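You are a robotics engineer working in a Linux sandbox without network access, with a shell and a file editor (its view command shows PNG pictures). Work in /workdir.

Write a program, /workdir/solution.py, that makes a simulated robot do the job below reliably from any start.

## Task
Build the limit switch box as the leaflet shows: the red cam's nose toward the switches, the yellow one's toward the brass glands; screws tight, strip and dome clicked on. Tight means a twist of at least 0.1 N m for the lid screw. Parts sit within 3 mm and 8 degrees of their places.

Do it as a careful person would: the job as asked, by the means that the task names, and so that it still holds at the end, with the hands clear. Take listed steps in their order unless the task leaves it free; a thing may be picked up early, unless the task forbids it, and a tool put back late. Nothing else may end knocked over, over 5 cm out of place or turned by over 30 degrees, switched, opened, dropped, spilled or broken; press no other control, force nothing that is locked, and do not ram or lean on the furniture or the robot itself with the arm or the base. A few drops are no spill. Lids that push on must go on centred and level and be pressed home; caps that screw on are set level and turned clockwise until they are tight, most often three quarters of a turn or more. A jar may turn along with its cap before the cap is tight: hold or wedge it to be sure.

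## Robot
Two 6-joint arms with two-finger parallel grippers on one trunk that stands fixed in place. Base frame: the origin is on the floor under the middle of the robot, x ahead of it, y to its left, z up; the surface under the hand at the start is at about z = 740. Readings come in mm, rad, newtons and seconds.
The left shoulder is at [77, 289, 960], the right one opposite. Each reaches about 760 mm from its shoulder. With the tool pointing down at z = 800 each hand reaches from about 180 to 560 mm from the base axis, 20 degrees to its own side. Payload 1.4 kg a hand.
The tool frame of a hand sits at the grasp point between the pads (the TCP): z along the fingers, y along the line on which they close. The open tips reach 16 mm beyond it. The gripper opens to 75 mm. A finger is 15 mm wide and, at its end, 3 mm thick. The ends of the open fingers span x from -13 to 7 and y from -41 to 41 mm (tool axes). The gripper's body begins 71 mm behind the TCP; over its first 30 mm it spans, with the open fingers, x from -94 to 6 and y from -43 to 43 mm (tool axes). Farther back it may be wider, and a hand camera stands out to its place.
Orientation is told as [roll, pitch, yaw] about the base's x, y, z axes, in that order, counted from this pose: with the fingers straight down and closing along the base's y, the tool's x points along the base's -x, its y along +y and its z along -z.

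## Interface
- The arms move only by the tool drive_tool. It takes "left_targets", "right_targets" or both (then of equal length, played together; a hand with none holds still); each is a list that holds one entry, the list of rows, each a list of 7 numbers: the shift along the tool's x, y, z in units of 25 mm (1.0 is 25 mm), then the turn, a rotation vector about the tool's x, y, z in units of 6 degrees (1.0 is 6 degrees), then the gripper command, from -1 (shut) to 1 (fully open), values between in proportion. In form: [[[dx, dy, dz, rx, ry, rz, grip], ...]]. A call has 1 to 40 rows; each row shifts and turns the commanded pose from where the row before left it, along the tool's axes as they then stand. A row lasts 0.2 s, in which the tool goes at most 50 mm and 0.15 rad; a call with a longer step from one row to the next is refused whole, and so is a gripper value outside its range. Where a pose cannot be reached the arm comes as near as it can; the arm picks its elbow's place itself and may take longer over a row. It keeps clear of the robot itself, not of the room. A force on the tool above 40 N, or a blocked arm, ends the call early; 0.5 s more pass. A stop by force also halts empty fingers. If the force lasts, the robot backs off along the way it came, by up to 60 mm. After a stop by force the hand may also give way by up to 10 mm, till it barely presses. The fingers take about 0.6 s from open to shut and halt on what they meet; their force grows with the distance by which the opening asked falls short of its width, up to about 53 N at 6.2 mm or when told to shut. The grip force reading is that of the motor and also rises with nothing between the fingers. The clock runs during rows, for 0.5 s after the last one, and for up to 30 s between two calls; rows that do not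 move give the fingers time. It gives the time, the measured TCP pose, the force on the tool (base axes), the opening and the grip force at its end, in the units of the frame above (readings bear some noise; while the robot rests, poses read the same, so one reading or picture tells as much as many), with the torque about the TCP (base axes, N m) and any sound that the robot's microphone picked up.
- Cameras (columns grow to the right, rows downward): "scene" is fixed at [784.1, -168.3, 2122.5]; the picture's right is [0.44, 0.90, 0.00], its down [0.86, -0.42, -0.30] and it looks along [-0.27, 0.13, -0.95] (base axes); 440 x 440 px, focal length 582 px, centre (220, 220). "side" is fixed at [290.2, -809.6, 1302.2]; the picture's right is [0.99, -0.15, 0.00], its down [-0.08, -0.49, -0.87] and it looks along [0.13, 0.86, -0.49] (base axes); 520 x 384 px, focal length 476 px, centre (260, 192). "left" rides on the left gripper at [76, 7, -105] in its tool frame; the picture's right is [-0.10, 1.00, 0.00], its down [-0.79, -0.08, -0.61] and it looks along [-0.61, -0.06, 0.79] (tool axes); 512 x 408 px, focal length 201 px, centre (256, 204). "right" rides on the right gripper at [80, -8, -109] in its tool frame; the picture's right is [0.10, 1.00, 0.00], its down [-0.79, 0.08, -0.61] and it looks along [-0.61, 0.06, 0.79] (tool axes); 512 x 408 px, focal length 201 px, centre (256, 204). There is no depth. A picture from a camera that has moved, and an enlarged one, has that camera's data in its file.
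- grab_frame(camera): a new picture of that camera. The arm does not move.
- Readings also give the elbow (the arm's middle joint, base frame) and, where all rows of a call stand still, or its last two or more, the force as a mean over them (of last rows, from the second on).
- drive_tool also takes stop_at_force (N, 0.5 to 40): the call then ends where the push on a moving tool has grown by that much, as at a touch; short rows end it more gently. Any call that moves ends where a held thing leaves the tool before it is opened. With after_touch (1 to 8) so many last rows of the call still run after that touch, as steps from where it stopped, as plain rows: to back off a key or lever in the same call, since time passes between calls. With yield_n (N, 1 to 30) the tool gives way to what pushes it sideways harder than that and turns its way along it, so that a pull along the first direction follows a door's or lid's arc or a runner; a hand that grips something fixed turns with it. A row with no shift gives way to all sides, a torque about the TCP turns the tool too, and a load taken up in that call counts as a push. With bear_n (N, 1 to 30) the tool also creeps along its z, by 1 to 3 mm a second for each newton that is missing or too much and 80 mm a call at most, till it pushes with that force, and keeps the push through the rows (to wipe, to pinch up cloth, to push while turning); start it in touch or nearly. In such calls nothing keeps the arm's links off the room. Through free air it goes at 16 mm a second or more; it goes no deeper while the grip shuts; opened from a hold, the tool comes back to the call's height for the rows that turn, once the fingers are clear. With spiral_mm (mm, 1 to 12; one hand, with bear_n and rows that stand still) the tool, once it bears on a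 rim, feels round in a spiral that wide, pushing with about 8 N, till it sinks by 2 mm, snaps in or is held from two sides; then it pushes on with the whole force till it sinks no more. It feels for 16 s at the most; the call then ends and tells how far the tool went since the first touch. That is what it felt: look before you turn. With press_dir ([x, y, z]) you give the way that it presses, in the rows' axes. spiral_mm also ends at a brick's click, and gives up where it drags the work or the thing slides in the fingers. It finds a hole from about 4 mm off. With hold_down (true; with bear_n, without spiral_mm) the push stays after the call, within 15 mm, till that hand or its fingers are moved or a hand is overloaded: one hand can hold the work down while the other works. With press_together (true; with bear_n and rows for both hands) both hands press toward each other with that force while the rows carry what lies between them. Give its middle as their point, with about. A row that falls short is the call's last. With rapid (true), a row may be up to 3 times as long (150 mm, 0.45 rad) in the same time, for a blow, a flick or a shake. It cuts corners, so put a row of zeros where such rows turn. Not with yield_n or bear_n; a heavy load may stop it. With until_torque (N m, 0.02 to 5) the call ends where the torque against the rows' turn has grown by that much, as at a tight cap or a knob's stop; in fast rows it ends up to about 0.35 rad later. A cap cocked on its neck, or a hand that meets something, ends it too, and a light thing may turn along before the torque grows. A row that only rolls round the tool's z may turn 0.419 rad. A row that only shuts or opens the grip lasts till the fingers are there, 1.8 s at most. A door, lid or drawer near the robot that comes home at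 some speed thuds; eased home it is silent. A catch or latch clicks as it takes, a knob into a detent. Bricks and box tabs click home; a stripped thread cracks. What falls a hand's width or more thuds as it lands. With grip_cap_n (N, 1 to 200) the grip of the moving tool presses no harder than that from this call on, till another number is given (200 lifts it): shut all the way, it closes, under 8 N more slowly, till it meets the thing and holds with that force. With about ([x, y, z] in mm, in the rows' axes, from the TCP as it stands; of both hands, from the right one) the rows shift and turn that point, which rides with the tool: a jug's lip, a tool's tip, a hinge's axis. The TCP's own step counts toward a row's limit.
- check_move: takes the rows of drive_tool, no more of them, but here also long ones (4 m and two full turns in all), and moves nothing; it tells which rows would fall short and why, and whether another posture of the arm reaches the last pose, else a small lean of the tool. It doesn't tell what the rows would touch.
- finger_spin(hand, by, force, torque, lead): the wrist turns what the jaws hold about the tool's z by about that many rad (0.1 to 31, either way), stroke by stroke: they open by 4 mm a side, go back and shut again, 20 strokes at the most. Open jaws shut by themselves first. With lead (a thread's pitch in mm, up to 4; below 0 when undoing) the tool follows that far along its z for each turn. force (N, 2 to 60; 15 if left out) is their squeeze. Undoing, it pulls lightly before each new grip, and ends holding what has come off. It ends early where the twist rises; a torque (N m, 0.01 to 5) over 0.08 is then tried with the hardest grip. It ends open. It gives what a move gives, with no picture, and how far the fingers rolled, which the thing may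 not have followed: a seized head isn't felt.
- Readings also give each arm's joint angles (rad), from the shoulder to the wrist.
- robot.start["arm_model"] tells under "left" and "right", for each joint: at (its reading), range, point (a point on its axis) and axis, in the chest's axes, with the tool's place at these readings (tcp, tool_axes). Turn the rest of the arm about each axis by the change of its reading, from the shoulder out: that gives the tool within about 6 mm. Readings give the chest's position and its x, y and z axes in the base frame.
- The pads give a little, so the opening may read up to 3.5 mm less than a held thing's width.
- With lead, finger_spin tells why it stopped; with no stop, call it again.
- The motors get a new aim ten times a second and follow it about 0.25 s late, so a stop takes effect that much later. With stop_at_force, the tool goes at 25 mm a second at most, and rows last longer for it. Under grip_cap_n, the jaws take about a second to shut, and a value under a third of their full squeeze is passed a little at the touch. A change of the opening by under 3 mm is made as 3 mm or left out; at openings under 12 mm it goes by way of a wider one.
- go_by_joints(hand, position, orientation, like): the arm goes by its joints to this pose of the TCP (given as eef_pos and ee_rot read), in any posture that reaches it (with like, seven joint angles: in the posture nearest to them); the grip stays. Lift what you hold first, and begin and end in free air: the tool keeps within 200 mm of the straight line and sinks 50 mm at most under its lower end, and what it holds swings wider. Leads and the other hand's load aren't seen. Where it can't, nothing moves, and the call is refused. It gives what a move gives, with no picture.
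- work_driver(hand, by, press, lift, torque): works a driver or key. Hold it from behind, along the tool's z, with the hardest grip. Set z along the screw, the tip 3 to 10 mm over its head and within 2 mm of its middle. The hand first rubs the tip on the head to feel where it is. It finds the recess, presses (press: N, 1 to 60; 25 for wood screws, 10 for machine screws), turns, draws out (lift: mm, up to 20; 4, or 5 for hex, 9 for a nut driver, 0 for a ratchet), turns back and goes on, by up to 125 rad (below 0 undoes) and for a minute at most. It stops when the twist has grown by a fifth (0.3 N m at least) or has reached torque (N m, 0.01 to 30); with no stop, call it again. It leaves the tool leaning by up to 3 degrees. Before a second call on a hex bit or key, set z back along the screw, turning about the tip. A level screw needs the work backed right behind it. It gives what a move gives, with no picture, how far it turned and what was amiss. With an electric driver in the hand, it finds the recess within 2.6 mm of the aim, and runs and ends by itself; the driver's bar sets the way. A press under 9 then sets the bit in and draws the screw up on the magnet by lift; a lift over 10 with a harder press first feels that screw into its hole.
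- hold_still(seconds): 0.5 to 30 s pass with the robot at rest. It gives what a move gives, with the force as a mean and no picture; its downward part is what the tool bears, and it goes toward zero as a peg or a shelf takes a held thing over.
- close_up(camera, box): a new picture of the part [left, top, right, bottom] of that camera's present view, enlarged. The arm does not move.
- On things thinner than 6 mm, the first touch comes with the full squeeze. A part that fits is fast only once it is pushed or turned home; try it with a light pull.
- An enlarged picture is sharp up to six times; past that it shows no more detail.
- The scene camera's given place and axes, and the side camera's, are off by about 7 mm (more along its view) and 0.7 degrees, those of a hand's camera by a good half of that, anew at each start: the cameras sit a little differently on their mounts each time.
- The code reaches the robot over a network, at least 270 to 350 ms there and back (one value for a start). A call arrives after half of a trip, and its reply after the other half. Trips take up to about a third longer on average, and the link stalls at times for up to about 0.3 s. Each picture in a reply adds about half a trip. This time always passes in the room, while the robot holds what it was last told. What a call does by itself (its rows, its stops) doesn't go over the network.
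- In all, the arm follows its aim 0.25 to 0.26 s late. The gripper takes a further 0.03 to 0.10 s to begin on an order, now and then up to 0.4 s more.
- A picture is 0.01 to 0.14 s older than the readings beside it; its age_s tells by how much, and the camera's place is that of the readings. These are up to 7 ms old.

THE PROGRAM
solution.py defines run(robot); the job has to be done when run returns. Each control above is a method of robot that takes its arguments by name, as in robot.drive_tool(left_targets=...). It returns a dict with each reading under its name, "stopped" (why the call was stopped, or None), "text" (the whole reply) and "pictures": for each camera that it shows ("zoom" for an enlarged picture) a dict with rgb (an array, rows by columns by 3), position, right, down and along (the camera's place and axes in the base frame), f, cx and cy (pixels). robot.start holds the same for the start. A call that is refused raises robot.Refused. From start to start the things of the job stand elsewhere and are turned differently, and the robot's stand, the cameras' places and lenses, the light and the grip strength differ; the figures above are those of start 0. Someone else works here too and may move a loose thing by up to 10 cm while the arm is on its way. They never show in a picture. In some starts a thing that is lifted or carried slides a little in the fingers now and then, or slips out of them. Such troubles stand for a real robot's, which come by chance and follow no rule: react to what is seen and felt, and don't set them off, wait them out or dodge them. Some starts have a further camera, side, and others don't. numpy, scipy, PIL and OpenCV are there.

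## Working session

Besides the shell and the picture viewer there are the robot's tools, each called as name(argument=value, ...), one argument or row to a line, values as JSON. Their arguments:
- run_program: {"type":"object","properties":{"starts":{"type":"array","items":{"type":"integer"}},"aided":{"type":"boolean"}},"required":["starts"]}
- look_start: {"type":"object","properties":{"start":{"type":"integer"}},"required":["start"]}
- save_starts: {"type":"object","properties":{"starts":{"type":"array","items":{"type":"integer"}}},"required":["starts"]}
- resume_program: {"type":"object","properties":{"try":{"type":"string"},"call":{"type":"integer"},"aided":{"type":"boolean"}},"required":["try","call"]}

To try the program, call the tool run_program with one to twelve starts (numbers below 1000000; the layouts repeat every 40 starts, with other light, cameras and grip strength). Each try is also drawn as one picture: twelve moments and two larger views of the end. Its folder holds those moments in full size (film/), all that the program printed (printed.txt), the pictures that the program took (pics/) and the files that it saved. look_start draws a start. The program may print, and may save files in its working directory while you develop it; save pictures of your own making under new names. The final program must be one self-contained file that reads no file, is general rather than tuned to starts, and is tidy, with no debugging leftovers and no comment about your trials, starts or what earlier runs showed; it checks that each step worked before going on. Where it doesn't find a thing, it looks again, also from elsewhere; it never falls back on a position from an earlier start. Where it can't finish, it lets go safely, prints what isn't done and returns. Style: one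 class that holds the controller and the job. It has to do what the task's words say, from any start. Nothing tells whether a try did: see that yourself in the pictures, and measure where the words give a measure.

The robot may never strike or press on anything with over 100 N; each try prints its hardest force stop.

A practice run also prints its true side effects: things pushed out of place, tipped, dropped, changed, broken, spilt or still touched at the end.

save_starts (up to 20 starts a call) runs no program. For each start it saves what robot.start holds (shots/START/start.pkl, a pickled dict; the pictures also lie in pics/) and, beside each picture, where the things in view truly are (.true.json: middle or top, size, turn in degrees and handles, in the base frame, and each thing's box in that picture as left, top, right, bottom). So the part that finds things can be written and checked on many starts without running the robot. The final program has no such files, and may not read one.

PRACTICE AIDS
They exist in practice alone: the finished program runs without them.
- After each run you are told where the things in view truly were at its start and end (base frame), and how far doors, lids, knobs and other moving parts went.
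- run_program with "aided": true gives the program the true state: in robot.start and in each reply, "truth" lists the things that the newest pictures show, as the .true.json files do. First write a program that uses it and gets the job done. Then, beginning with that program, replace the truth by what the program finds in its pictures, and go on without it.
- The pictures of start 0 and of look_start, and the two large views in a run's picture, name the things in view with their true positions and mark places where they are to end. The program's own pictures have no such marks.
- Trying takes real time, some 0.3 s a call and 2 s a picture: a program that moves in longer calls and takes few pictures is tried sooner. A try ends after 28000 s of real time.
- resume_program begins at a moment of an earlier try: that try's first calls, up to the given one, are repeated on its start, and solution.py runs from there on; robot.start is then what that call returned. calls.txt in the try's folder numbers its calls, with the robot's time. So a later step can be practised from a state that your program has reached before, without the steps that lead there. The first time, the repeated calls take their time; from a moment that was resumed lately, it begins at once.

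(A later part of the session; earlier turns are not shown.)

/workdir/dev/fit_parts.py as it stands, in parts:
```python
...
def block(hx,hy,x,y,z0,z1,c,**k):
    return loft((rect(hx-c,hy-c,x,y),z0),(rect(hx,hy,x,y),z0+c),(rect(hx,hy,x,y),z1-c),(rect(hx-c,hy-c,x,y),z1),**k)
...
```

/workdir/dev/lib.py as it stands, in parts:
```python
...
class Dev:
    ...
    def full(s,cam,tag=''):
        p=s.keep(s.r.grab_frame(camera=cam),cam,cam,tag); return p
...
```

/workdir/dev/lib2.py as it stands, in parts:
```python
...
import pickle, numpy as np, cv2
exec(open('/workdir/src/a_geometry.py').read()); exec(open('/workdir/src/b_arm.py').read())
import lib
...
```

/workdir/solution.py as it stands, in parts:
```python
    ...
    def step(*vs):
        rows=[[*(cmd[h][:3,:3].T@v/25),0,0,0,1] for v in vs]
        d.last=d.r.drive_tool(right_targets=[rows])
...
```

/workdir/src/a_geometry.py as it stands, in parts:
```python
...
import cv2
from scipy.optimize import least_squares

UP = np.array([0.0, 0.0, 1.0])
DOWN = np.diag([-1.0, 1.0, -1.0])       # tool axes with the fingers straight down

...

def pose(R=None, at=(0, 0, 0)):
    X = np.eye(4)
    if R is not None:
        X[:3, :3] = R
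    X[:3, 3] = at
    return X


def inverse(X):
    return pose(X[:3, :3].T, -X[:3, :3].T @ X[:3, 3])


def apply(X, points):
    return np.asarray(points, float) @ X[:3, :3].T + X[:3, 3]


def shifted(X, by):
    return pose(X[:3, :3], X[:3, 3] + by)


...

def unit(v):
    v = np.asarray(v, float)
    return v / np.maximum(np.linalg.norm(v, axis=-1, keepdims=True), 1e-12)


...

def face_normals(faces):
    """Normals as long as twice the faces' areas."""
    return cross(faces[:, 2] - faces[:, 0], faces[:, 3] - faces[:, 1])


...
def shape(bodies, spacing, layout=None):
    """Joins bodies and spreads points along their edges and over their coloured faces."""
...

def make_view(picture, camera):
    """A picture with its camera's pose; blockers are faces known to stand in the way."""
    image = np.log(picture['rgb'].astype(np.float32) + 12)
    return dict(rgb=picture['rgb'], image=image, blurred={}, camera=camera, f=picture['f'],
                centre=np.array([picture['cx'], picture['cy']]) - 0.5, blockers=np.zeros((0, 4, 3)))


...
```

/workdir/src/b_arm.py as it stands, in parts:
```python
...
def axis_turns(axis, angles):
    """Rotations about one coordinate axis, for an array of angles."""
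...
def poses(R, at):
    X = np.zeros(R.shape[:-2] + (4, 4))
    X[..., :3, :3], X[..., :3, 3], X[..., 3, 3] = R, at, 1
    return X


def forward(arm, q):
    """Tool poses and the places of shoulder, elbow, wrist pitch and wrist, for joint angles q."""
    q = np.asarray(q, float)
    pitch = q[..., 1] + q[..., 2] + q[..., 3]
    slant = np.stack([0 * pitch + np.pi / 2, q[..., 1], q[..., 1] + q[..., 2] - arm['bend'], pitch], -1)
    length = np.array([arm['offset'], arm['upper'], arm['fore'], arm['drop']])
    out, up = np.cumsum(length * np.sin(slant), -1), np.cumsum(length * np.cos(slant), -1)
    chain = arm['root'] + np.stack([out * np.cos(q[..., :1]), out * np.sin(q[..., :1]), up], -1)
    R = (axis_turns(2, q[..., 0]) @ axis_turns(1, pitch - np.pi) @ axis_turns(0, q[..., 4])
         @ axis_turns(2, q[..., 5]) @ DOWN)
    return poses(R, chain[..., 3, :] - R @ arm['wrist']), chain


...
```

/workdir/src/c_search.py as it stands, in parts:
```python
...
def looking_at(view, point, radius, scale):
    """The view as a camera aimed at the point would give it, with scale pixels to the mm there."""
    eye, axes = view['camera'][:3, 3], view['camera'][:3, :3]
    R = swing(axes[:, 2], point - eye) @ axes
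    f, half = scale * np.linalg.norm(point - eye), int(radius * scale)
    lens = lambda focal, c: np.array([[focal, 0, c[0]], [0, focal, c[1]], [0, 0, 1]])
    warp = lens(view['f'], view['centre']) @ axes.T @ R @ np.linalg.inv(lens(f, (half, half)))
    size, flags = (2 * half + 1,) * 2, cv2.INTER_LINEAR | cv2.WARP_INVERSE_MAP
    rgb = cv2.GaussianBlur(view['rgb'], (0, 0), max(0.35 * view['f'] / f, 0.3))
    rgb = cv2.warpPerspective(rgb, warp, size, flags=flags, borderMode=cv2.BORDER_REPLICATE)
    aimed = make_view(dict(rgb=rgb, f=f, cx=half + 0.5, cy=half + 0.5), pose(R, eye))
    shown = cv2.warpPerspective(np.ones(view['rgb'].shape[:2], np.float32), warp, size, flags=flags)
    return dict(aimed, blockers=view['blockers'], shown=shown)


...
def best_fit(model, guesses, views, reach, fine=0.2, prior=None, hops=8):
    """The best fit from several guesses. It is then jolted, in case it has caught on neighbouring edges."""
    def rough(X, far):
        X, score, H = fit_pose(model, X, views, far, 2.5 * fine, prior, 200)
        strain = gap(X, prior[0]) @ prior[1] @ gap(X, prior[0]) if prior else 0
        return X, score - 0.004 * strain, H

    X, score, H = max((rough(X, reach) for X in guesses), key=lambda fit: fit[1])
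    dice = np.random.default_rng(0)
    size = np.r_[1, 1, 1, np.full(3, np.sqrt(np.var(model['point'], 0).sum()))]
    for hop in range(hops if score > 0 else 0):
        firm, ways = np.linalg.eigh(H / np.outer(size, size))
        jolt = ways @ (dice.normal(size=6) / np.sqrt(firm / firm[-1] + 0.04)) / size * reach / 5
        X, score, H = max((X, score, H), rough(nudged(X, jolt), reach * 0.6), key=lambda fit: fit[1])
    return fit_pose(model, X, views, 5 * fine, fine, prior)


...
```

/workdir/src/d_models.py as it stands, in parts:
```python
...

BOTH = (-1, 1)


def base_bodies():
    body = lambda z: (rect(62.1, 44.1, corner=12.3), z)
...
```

View /tmp/m.png

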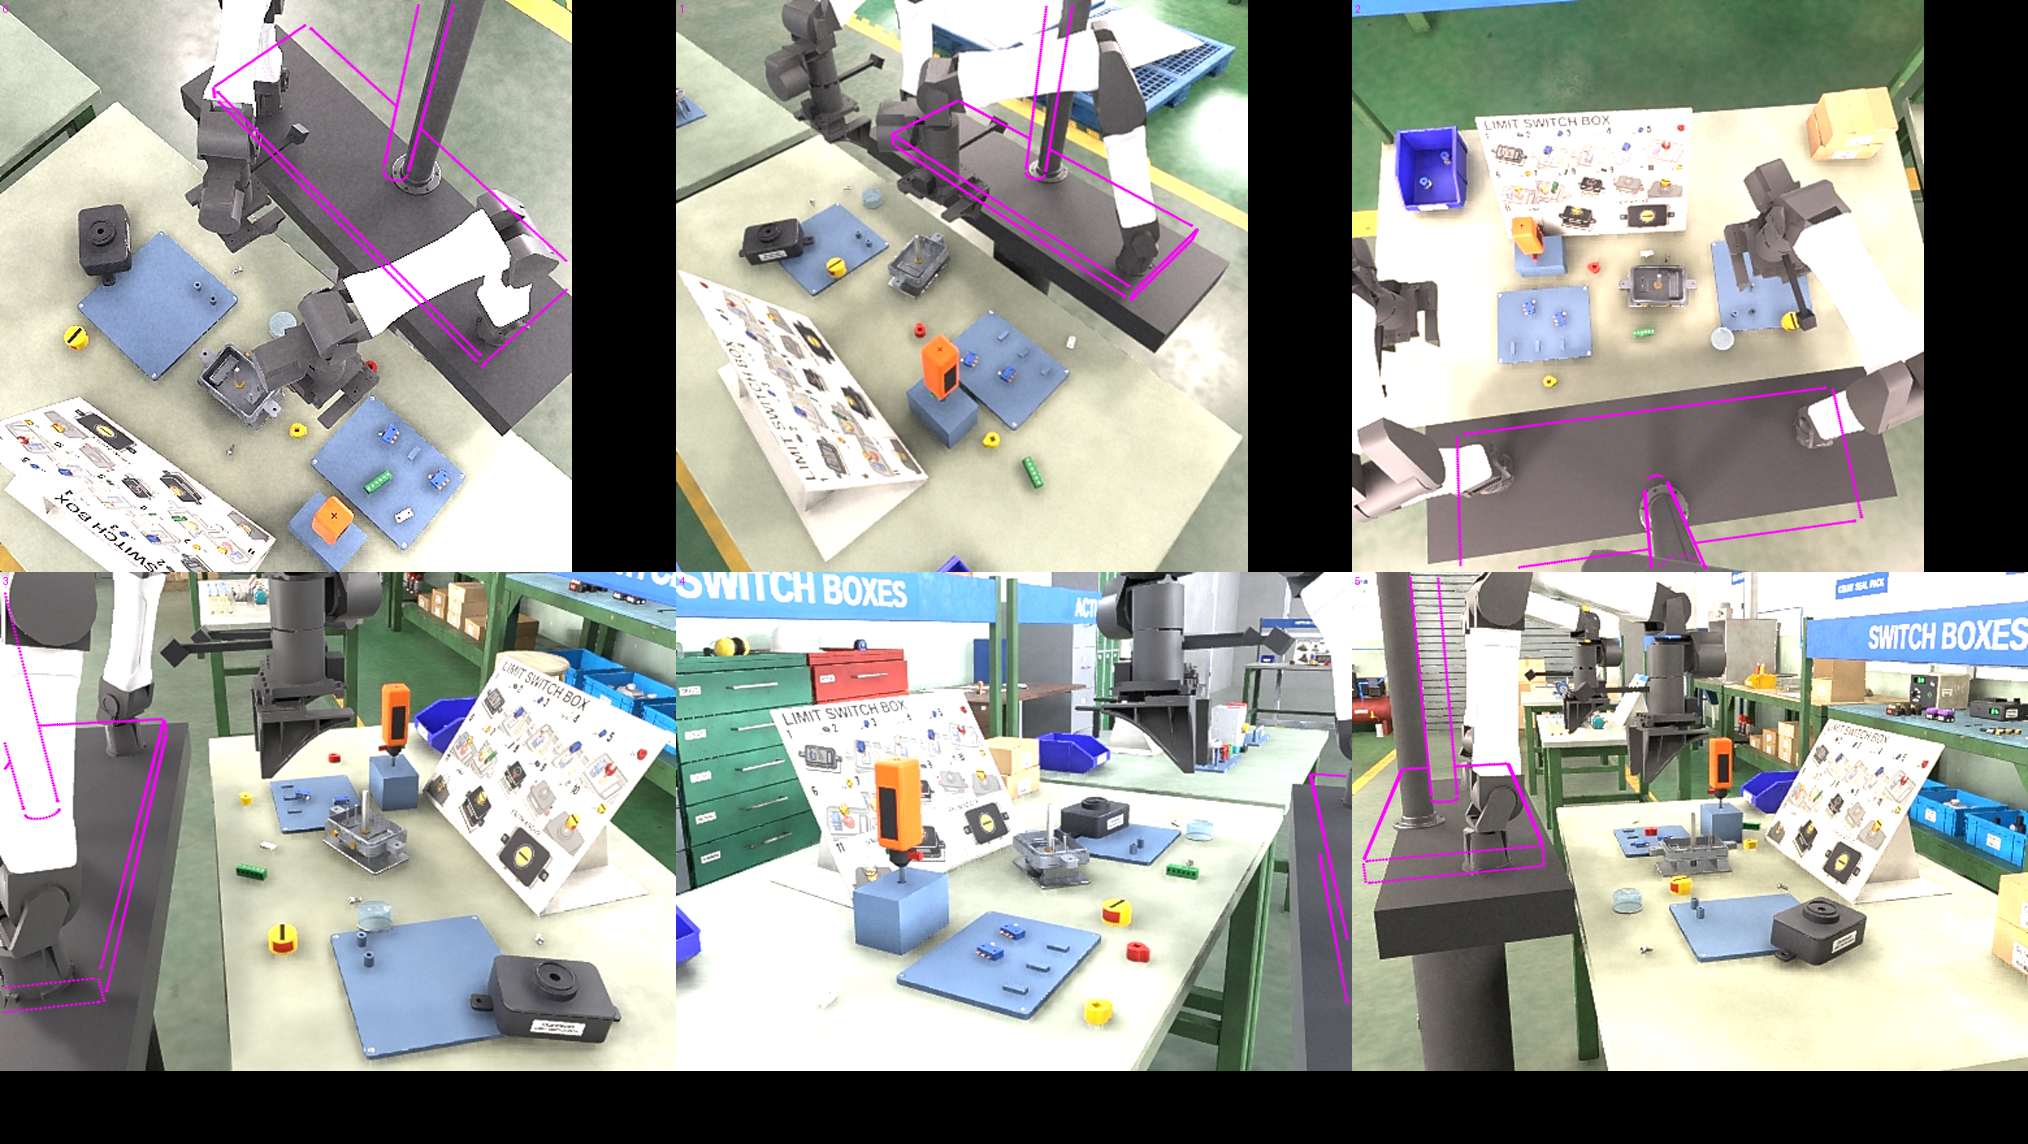

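```bash
cd /workdir && df -h . | tail -1; du -sh runs; ls runs/008_start5/pics | head -8; ls runs/008_start5/pics | wc -l; cat runs/008_start5/pics/$(ls runs/008_start5/pics | grep json | sed -n 9p); echo; head -12 runs/008_start5/calls.txt | cut -c1-250; cat dev/fit_finger.py | tail -15; cat dev/cal.py; python3 - <<'E'
import pickle
d=pickle.load(open('/workdir/shots/0/start.pkl','rb'))
print(d['arm_model']['left']['range']); print({k:v for k,v in d['pictures']['left'].items() if k!='rgb'}); print([k for k in d])
E
```

```text
/dev/vda        252G  2.3G   79G   3% /
707M	runs
000_left.json
000_left.png
000_right.json
000_right.png
000_scene.json
000_scene.png
000_side.json
000_side.png
178
{"position": [525.5, 17.3, 945.5], "right": [0.8866, -0.1274, 0.4446], "down": [-0.4571, -0.0948, 0.8844], "along": [-0.0705, -0.9873, -0.1423], "f": 414.8, "cx": 371.6, "cy": 421.2, "age_s": 0.106}
1 2.5 s drive_tool
2 3.6 s drive_tool
3 5.3 s drive_tool
4 5.8 s close_up
5 7.5 s drive_tool
6 7.8 s close_up
7 9.8 s drive_tool
8 10.2 s close_up
9 13.2 s drive_tool
10 13.7 s close_up
11 18.4 s drive_tool
12 18.8 s close_up
            if p['tag'].startswith('finger') and p['tag']!='fingerfull':
                h=p['cam']; v=make_view(p,ortho(inverse(lib.pose_of(p['read'],h))@camof(p))); v['w']=p['read'][h+'_grip_width']; v['id']=run[9:]+h[0]; allv.append(v)
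    prior=(pose(),np.diag([.02]*3+[3e4]*3))
    def fit(v,P):
        M=shape(build(P,v['w']),.7)
        G=[shifted(pose(),d) for d in 6*np.vstack([np.eye(3),-np.eye(3),np.zeros((1,3))])]
        return best_fit(M,G,[v],8,.2,prior),M
    for rep in range(2):
        items=[[fit(v,P)[0][0],[v],(pose(),np.diag([.05]*3+[3e6]*3))] for v in allv if v['w']>70]
        P=refine(build,P,[k for k in P if k not in('f0','i0','zt')],.7,items,widths=(1.5,1,.7,.5,.35,.25,.2),prior=30)
    ims=[]
    for v in allv:
        (X,s,H),M=fit(v,P); print(v['id'],round(v['w']),X[:3,3],np.degrees(rotvec(X[:3,:3])),round(s,2)); ims.append(draw(M,X,v,1.5))
    pickle.dump(P,open('finger_P.pkl','wb'))
    mont([ims[i][150:] for i in(3,2,-1,-2)],'/tmp/a.png',2,1)
from pm import *
import lib, fit_finger
FP=pickle.load(open('finger_P.pkl','rb')); D=pickle.load(open('kin5.pkl','rb')); OUT={}
for run in('006_start7','006_start35','008_start29','008_start5','008_start22'):
    S,st=pickle.load(open(f'/workdir/runs/{run}/shots.pkl','rb')); mount={}
    arms={h:arm_geometry(st['arm_model'][h],np.array(st['chest position'])) for h in('left','right')}
    for p in S:
        h=p['cam']
        if p['tag'].startswith('finger') and p['tag']!='fingerfull' and p['read'][h+'_grip_width']>70:
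            v=make_view(p,ortho(inverse(lib.pose_of(p['read'],h))@camof(p)))
            X=best_fit(shape(fit_finger.build(FP),.7),[shifted(pose(),d) for d in 6*np.vstack([np.eye(3),-np.eye(3)])],[v],8,.2,(pose(),np.diag([.02]*3+[3e4]*3)))[0]
            mount[h]=inverse(X)@v['camera']
    si=[(x['cam'],lib.pose_of(x['read'],x['cam']),mount[x['cam']]@inverse(x['C'])@x['X']) for x in D if x['run']==run and x['fit'][1]>.5]
    si.sort(key=lambda s:s[0])
    t=[t for t in st['truth'] if t['name']=='switch box base'][0]
    R=rot_z(t['yaw']); B0=pose(R,np.array([*t['centre'][:2],740])+R@[0,2.5,0]); t0=time.time()
    B,r=calibrate(arms,si,B0)
    print(run,len(si),'base err',gap(B0,B)*[1,1,1,57,57,57],'med',np.median(np.abs(r),0),'max',np.abs(r).max(0),round(time.time()-t0,1))
    for h in arms: print('   ',arms[h]['errors'].ravel())
    for n,p in enumerate(S):
        if p['cam'] in arms: OUT[run,n]=true_pose(arms[p['cam']],lib.pose_of(p['read'],p['cam']))@mount[p['cam']]
pickle.dump(OUT,open('cams.pkl','wb'))
[[-2.58309, 3.01942], [-1.53589, 2.05949], [0.0, 0.0], [0.03491, 3.05433], [-1.53589, 1.53589], [0.03491, 3.10669], [-2.05949, 2.05949]]
{'position': array([ 241.6,  110.9, 1082.4]), 'right': array([ 0.0989,  0.9951, -0.0042]), 'down': array([ 0.7882, -0.0758,  0.6107]), 'along': array([ 0.6074, -0.0637, -0.7919]), 'f': 200.9, 'cx': 256.0, 'cy': 204.0, 'age_s': 0.021}
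['stopped', 'text', 'time', 'left_eef_pos', 'left_ee_rot', 'left_ft_force', 'left_wrist_torque', 'left_grip_width', 'left_grip_force', 'left_joint angles', 'left_elbow', 'right_eef_pos', 'right_ee_rot', 'right_ft_force', 'right_wrist_torque', 'right_grip_width', 'right_grip_force', 'right_joint angles', 'right_elbow', 'chest position', 'chest axes', 'pictures', 'arm_model']
```

```bash
cd /workdir
cat > src/e_space.py <<'E'


# ---------------------------------------------------------------- keeping clear
# An obstacle is a pose and its blocks. What moves is a set of balls: rows of centre and radius.

FAR = 40.0      # clearances are told up to this
TRUNK = np.array([block(125, 440, 785, 855, x=38), post(50, 855, 1700, x=-35),
                  *[post(55, 855, 1010, 60, s * 289) for s in BOTH]])


def distance(blocks, points):
    """Signed distance from each point to the nearest of the blocks."""
    def beyond(a, b):
        return np.hypot(np.maximum(a, 0), np.maximum(b, 0)) + np.minimum(np.maximum(a, b), 0)

    d = np.abs(points[..., None, :] - blocks[:, :3]) - blocks[:, 3:6]
    return beyond(beyond(d[..., 0], d[..., 1]) - blocks[:, 6], d[..., 2]).min(-1)


def bounds(blocks):
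    half = blocks[:, 3:6] + blocks[:, 6:] * [1, 1, 0]
    return (blocks[:, :3] - half).min(0), (blocks[:, :3] + half).max(0)


def clearance(balls, obstacles, floor=TABLE):
    """For each set of balls, the least gap to the floor and the obstacles."""
    centres, radii = balls[..., :3], balls[..., 3]
    room = np.minimum((centres[..., 2] - radii).min(1) - floor, FAR)
    low_end, high_end = centres - radii[..., None] - FAR, centres + radii[..., None] + FAR
    for X, blocks in obstacles:
        low, high = bounds(blocks)
        middle, half = apply(X, (low + high) / 2), np.abs(X[:3, :3]) @ (high - low) / 2
        sets, which = np.nonzero(low_end[..., 2] < middle[2] + half[2])
        near = ((low_end[sets, which] < middle + half) & (high_end[sets, which] > middle - half)).all(1)
        sets, which = sets[near], which[near]
        np.minimum.at(room, sets, distance(blocks, apply(inverse(X), centres[sets, which])) - radii[sets, which])
    return room


def between(balls, others):
    """For each set of balls, the least gap to the other balls."""
    apart = np.linalg.norm(balls[..., :, None, :3] - others[..., None, :, :3], axis=-1)
    return (apart - balls[..., :, None, 3] - others[..., None, :, 3]).min((-1, -2))


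def carried(X, balls):
    """Balls that ride on each of the poses X."""
    centres = balls[:, :3] @ np.swapaxes(X[..., :3, :3], -1, -2) + X[..., None, :3, 3]
    return np.concatenate([centres, np.broadcast_to(balls[:, 3:], centres.shape[:-1] + (1,))], -1)


def filling(blocks):
    """Balls that roughly fill the blocks."""
    balls = []
    for row in blocks:
        half = row[3:6] + row[6] * np.array([1, 1, 0])
        radius = np.clip(half.min(), 4, 16)
        steps = [np.linspace(-h, h, int(np.ceil(h / radius)) + 1) for h in np.maximum(half - radius, 0)]
        centres = np.stack(np.meshgrid(*steps), -1).reshape(-1, 3) + row[:3]
        balls.append(np.c_[centres, np.full(len(centres), radius)])
    return np.vstack(balls)


GRIPPER = np.array([*[(x, y, -82, 17) for x in (-80, -56, -32, -8) for y in (-30, 0, 30)],
                    (-87, 0, -100, 28), (20, 0, -122, 18), (50, 0, -120, 18), (85, 0, -115, 32),
                    *[(-44, 0, z, 38) for z in (-110, -140, -170)]], float)


def hand_balls(opening):
    """The hand in the tool's frame; the last ones are the gripper's body and the camera."""
    balls = []
    for z, back, inner, outer, count in [(14.8, -7.8, 0, 2.4, 4), (11, -11, 0, 3.2, 5), (6, -16, 0.4, 4.2, 5),
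                                         (0, -22, 1, 5.4, 6), (-8, -32, 1.6, 7.4, 7), (-18, -44, 1, 12, 5),
                                         (-30, -60, 1, 18, 5), (-45, -94, 2, 25, 5), (-60, -94, 0, 26, 5)]:
        radius = (outer - inner) / 2
        balls += [(x, s * (opening + outer + inner) / 2, z, radius)
                  for x in np.linspace(back + radius, 6.5 - radius, count) for s in BOTH]
    return np.vstack([balls, GRIPPER])


def link_balls(arm, q):
    """Tool poses for the true joint angles q, and balls round upper arm, forearm and wrist."""
    X, chain = forward(arm, q)
    shoulder, elbow, pitch, wrist = np.moveaxis(chain, -2, 0)
    motor = (axis_turns(2, q[..., 0]) @ axis_turns(1, q[..., 1:4].sum(-1) - np.pi))[..., :, 0]
    centres = [shoulder + t * (elbow - shoulder) for t in (0.5, 0.75, 1)]
    centres += [elbow + t * (pitch - elbow) for t in (0.2, 0.4, 0.6, 0.8, 1)] + [wrist + 35 * motor, wrist + 70 * motor]
    radii = np.broadcast_to(np.array([45, 45, 55, 45, 40, 40, 40, 50, 45, 45])[:, None], q.shape[:-1] + (10, 1))
    return X, np.concatenate([np.stack(centres, -2), radii], -1)


def shortest_way(nodes, length, is_free):
    """The shortest chain of free straight steps from the first node to the second, or None."""
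    cost, checked = length(nodes[:, None] - nodes) + 20, set()
    for _ in range(150):
        before = dijkstra(cost, indices=0, return_predecessors=True)[1]
        if before[1] < 0:
            break
        way = [1]
        while way[-1]:
            way.append(before[way[-1]])
        for a, b in zip(way, way[1:]):
            if (a, b) not in checked and not is_free(nodes[a], nodes[b]):
                cost[a, b] = cost[b, a] = np.inf
                break
            checked.add((a, b))
        else:
            return nodes[way[::-1]]
    return None
E
python3 - <<'E'
import re
p='/workdir/src/a_geometry.py'; s=open(p).read()
s=s.replace("from scipy.optimize import least_squares\n","from scipy.optimize import least_squares\nfrom scipy.sparse.csgraph import dijkstra\n")
s=s.replace("UP = np.array([0.0, 0.0, 1.0])\n","HANDS = ('left', 'right')\nBOTH = (-1, 1)\nTABLE = 740.0\nUP = np.array([0.0, 0.0, 1.0])\n")
s=s.replace('''def face_normals(faces):''','''def block(half_x, half_y, low, high, x=0.0, y=0.0, corner=0.0):
    """An upright box with round corners, to keep clear of."""
    return [x, y, (low + high) / 2, half_x - corner, half_y - corner, (high - low) / 2, corner]


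def post(radius, low, high, x=0.0, y=0.0):
    return block(radius, radius, low, high, x, y, radius)


def face_normals(faces):''')
s=s.replace('''def unit(v):''','''def size(step, lever):
    """How far a step moves a point that lies lever mm from the origin, roughly."""
    return float(np.linalg.norm(np.r_[step[:3], lever * step[3:]]))


def firmness(mm, degrees, axes=np.eye(3)):
    """A 6 x 6 matrix that holds a pose to within so many mm and degrees, along and about the axes."""
    R = np.kron(np.eye(2), axes)
    return R @ np.diag(np.r_[mm * np.ones(3), np.radians(degrees) * np.ones(3)] ** -2) @ R.T


def unit(v):''')
s=s.replace('''def make_view(picture, camera):
    """A picture with its camera's pose; blockers are faces known to stand in the way."""
    image = np.log(picture['rgb'].astype(np.float32) + 12)
    return dict(rgb=picture['rgb'], image=image, blurred={}, camera=camera, f=picture['f'],
                centre=np.array([picture['cx'], picture['cy']]) - 0.5, blockers=np.zeros((0, 4, 3)))
''','''def camera_pose(picture):
    u, _, v = np.linalg.svd(np.array([picture['right'], picture['down'], picture['along']], float).T)
    return pose(u @ v, picture['position'])


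def make_view(picture, camera):
    """A picture with its camera's pose; blockers are faces known to stand in the way."""
    image = np.log(picture['rgb'].astype(np.float32) + 12)
    return dict(rgb=picture['rgb'], image=image, blurred={}, camera=camera, f=picture['f'],
                centre=np.array([picture['cx'], picture['cy']]) - 0.5, blockers=np.zeros((0, 4, 3)))


def moved_view(view, X):
    """The view in another frame; X takes points from the old frame to the new one."""
    return dict(view, camera=X @ view['camera'], blockers=apply(X, view['blockers']))
''')
s=s.replace('''    return pose(X[:3, :3].T, -X[:3, :3].T @ X[:3, 3])
''','''    back = np.swapaxes(X[..., :3, :3], -1, -2)
    return pose(back, -(back @ X[..., :3, 3:])[..., 0])
''')
s=s.replace('''def pose(R=None, at=(0, 0, 0)):
    X = np.eye(4)
    if R is not None:
        X[:3, :3] = R
    X[:3, 3] = at
    return X
''','''def pose(R=np.eye(3), at=(0, 0, 0)):
    """A 4 x 4 pose, or an array of them."""
    X = np.zeros(np.broadcast_shapes(np.shape(R)[:-2], np.shape(at)[:-1]) + (4, 4))
    X[..., :3, :3], X[..., :3, 3], X[..., 3, 3] = R, at, 1
    return X
''')
s=s.replace("    return pose(X[:3, :3], X[:3, 3] + by)\n","    return pose(X[..., :3, :3], X[..., :3, 3] + by)\n")
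open(p,'w').write(s)
p='/workdir/src/b_arm.py'; s=open(p).read()
s=re.sub(r"def poses\(R, at\):.*?return X\n\n\n","",s,flags=re.S).replace("poses(R, chain","pose(R, chain")
open(p,'w').write(s)
p='/workdir/src/d_models.py'; s=open(p).read()
s=s.replace("BOTH = (-1, 1)\n\n\n","")
open(p,'w').write(s)
p='/workdir/src/c_search.py'; s=open(p).read()
s=s.replace("size, flags = (2 * half","frame, flags = (2 * half").replace("warp, size, flags","warp, frame, flags")
s=s.replace("    size = np.r_[1, 1, 1,","    levers = np.r_[1, 1, 1,").replace("np.outer(size, size)","np.outer(levers, levers)").replace(") / size * reach",") / levers * reach")
open(p,'w').write(s)
E
grep -n "size" src/*.py | head -20; sed -n 1,40p dev/fit_dome.py
```

```text
src/a_geometry.py:70:def size(step, lever):
src/a_geometry.py:190:def spread(sizes, count):
src/a_geometry.py:191:    """Spreads count samples evenly over pieces of these sizes: each one's piece and place in it."""
src/a_geometry.py:192:    ends = np.cumsum(sizes)
src/a_geometry.py:195:    return index, np.clip(1 - (ends[index] - along) / sizes[index], 0.02, 0.98)[:, None]
src/c_search.py:81:        jolt = ways @ (dice.normal(size=6) / np.sqrt(firm / firm[-1] + 0.04)) / levers * reach / 5
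from fit_parts import *
def build(P):
    globals().update(P)
    return [turned((r,fz),(r,z1),(r2,z2),(r3,z3),(r3-4,z3+.5),n=48)|dict(clear=True),turned((fr,0),(fr,fz),n=48)|dict(clear=True),mark(ring(r1,n=48),zm)]
V=[v for v in views('clear dome') if v['cal']]; best=None
for r_,z_ in((23.5,24.),(23,22.),(23.5,26.)):
    P=dict(fr=24.5,fz=3.,r=r_,z1=z_,r2=r_-1.2,z2=(z_+30)/2+.7,r3=19.,z3=29.5,r1=r_,zm=z_); items=None
    for rep in range(3):
        M=shape(build(P),.8); items=[]; sc=[]
        for v in V:
            G=search(M,[pose(None,v['t']['centre']-15*UP)],v,30,4)
            pr=(G[0],np.diag([.01]*3+[1e6]*3)); X,s,H=best_fit(M,G,[v],3,.25,pr); sc.append(s)
            if s>.3: items.append([X,[v],pr])
        P=refine(build,P,[k for k in P if k!='fr'],.8,items,widths=(1,.7,.5,.35,.25),prior=10.,verbose=rep==2)
    print(np.mean(sc))
    if best is None or np.mean(sc)>best[0]: best=(np.mean(sc),P,items)
_,P,items=best; M=shape(build(P),.8)
for X,(v,),_ in items: print(v['run'][-2:],(apply(X,[0,0,15])-v['t']['centre']).round(1),end='')
ims=[section(items,lambda u,v,t:(u*np.cos(t),u*np.sin(t),v),(14,30),(-3,34),a+np.linspace(0,.9,8),s=20).astype(float) for a in np.arange(6)*1.047]
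out=[]
for X,(v,),_ in items[1::4][:4]:
    im=draw(M,X,v,2); c=project(v,apply(X,[0,0,15]))*2; out.append(cv2.resize(cv2.getRectSubPix(im,(600,600),tuple(map(float,c))),(370,370),interpolation=cv2.INTER_AREA))
from PIL import Image
Image.fromarray(np.hstack([np.clip((np.mean(ims,0)-20)*1.5,0,255).astype(np.uint8),np.vstack([np.hstack(out[:2]),np.hstack(out[2:])])])).save('/tmp/a.png')
```

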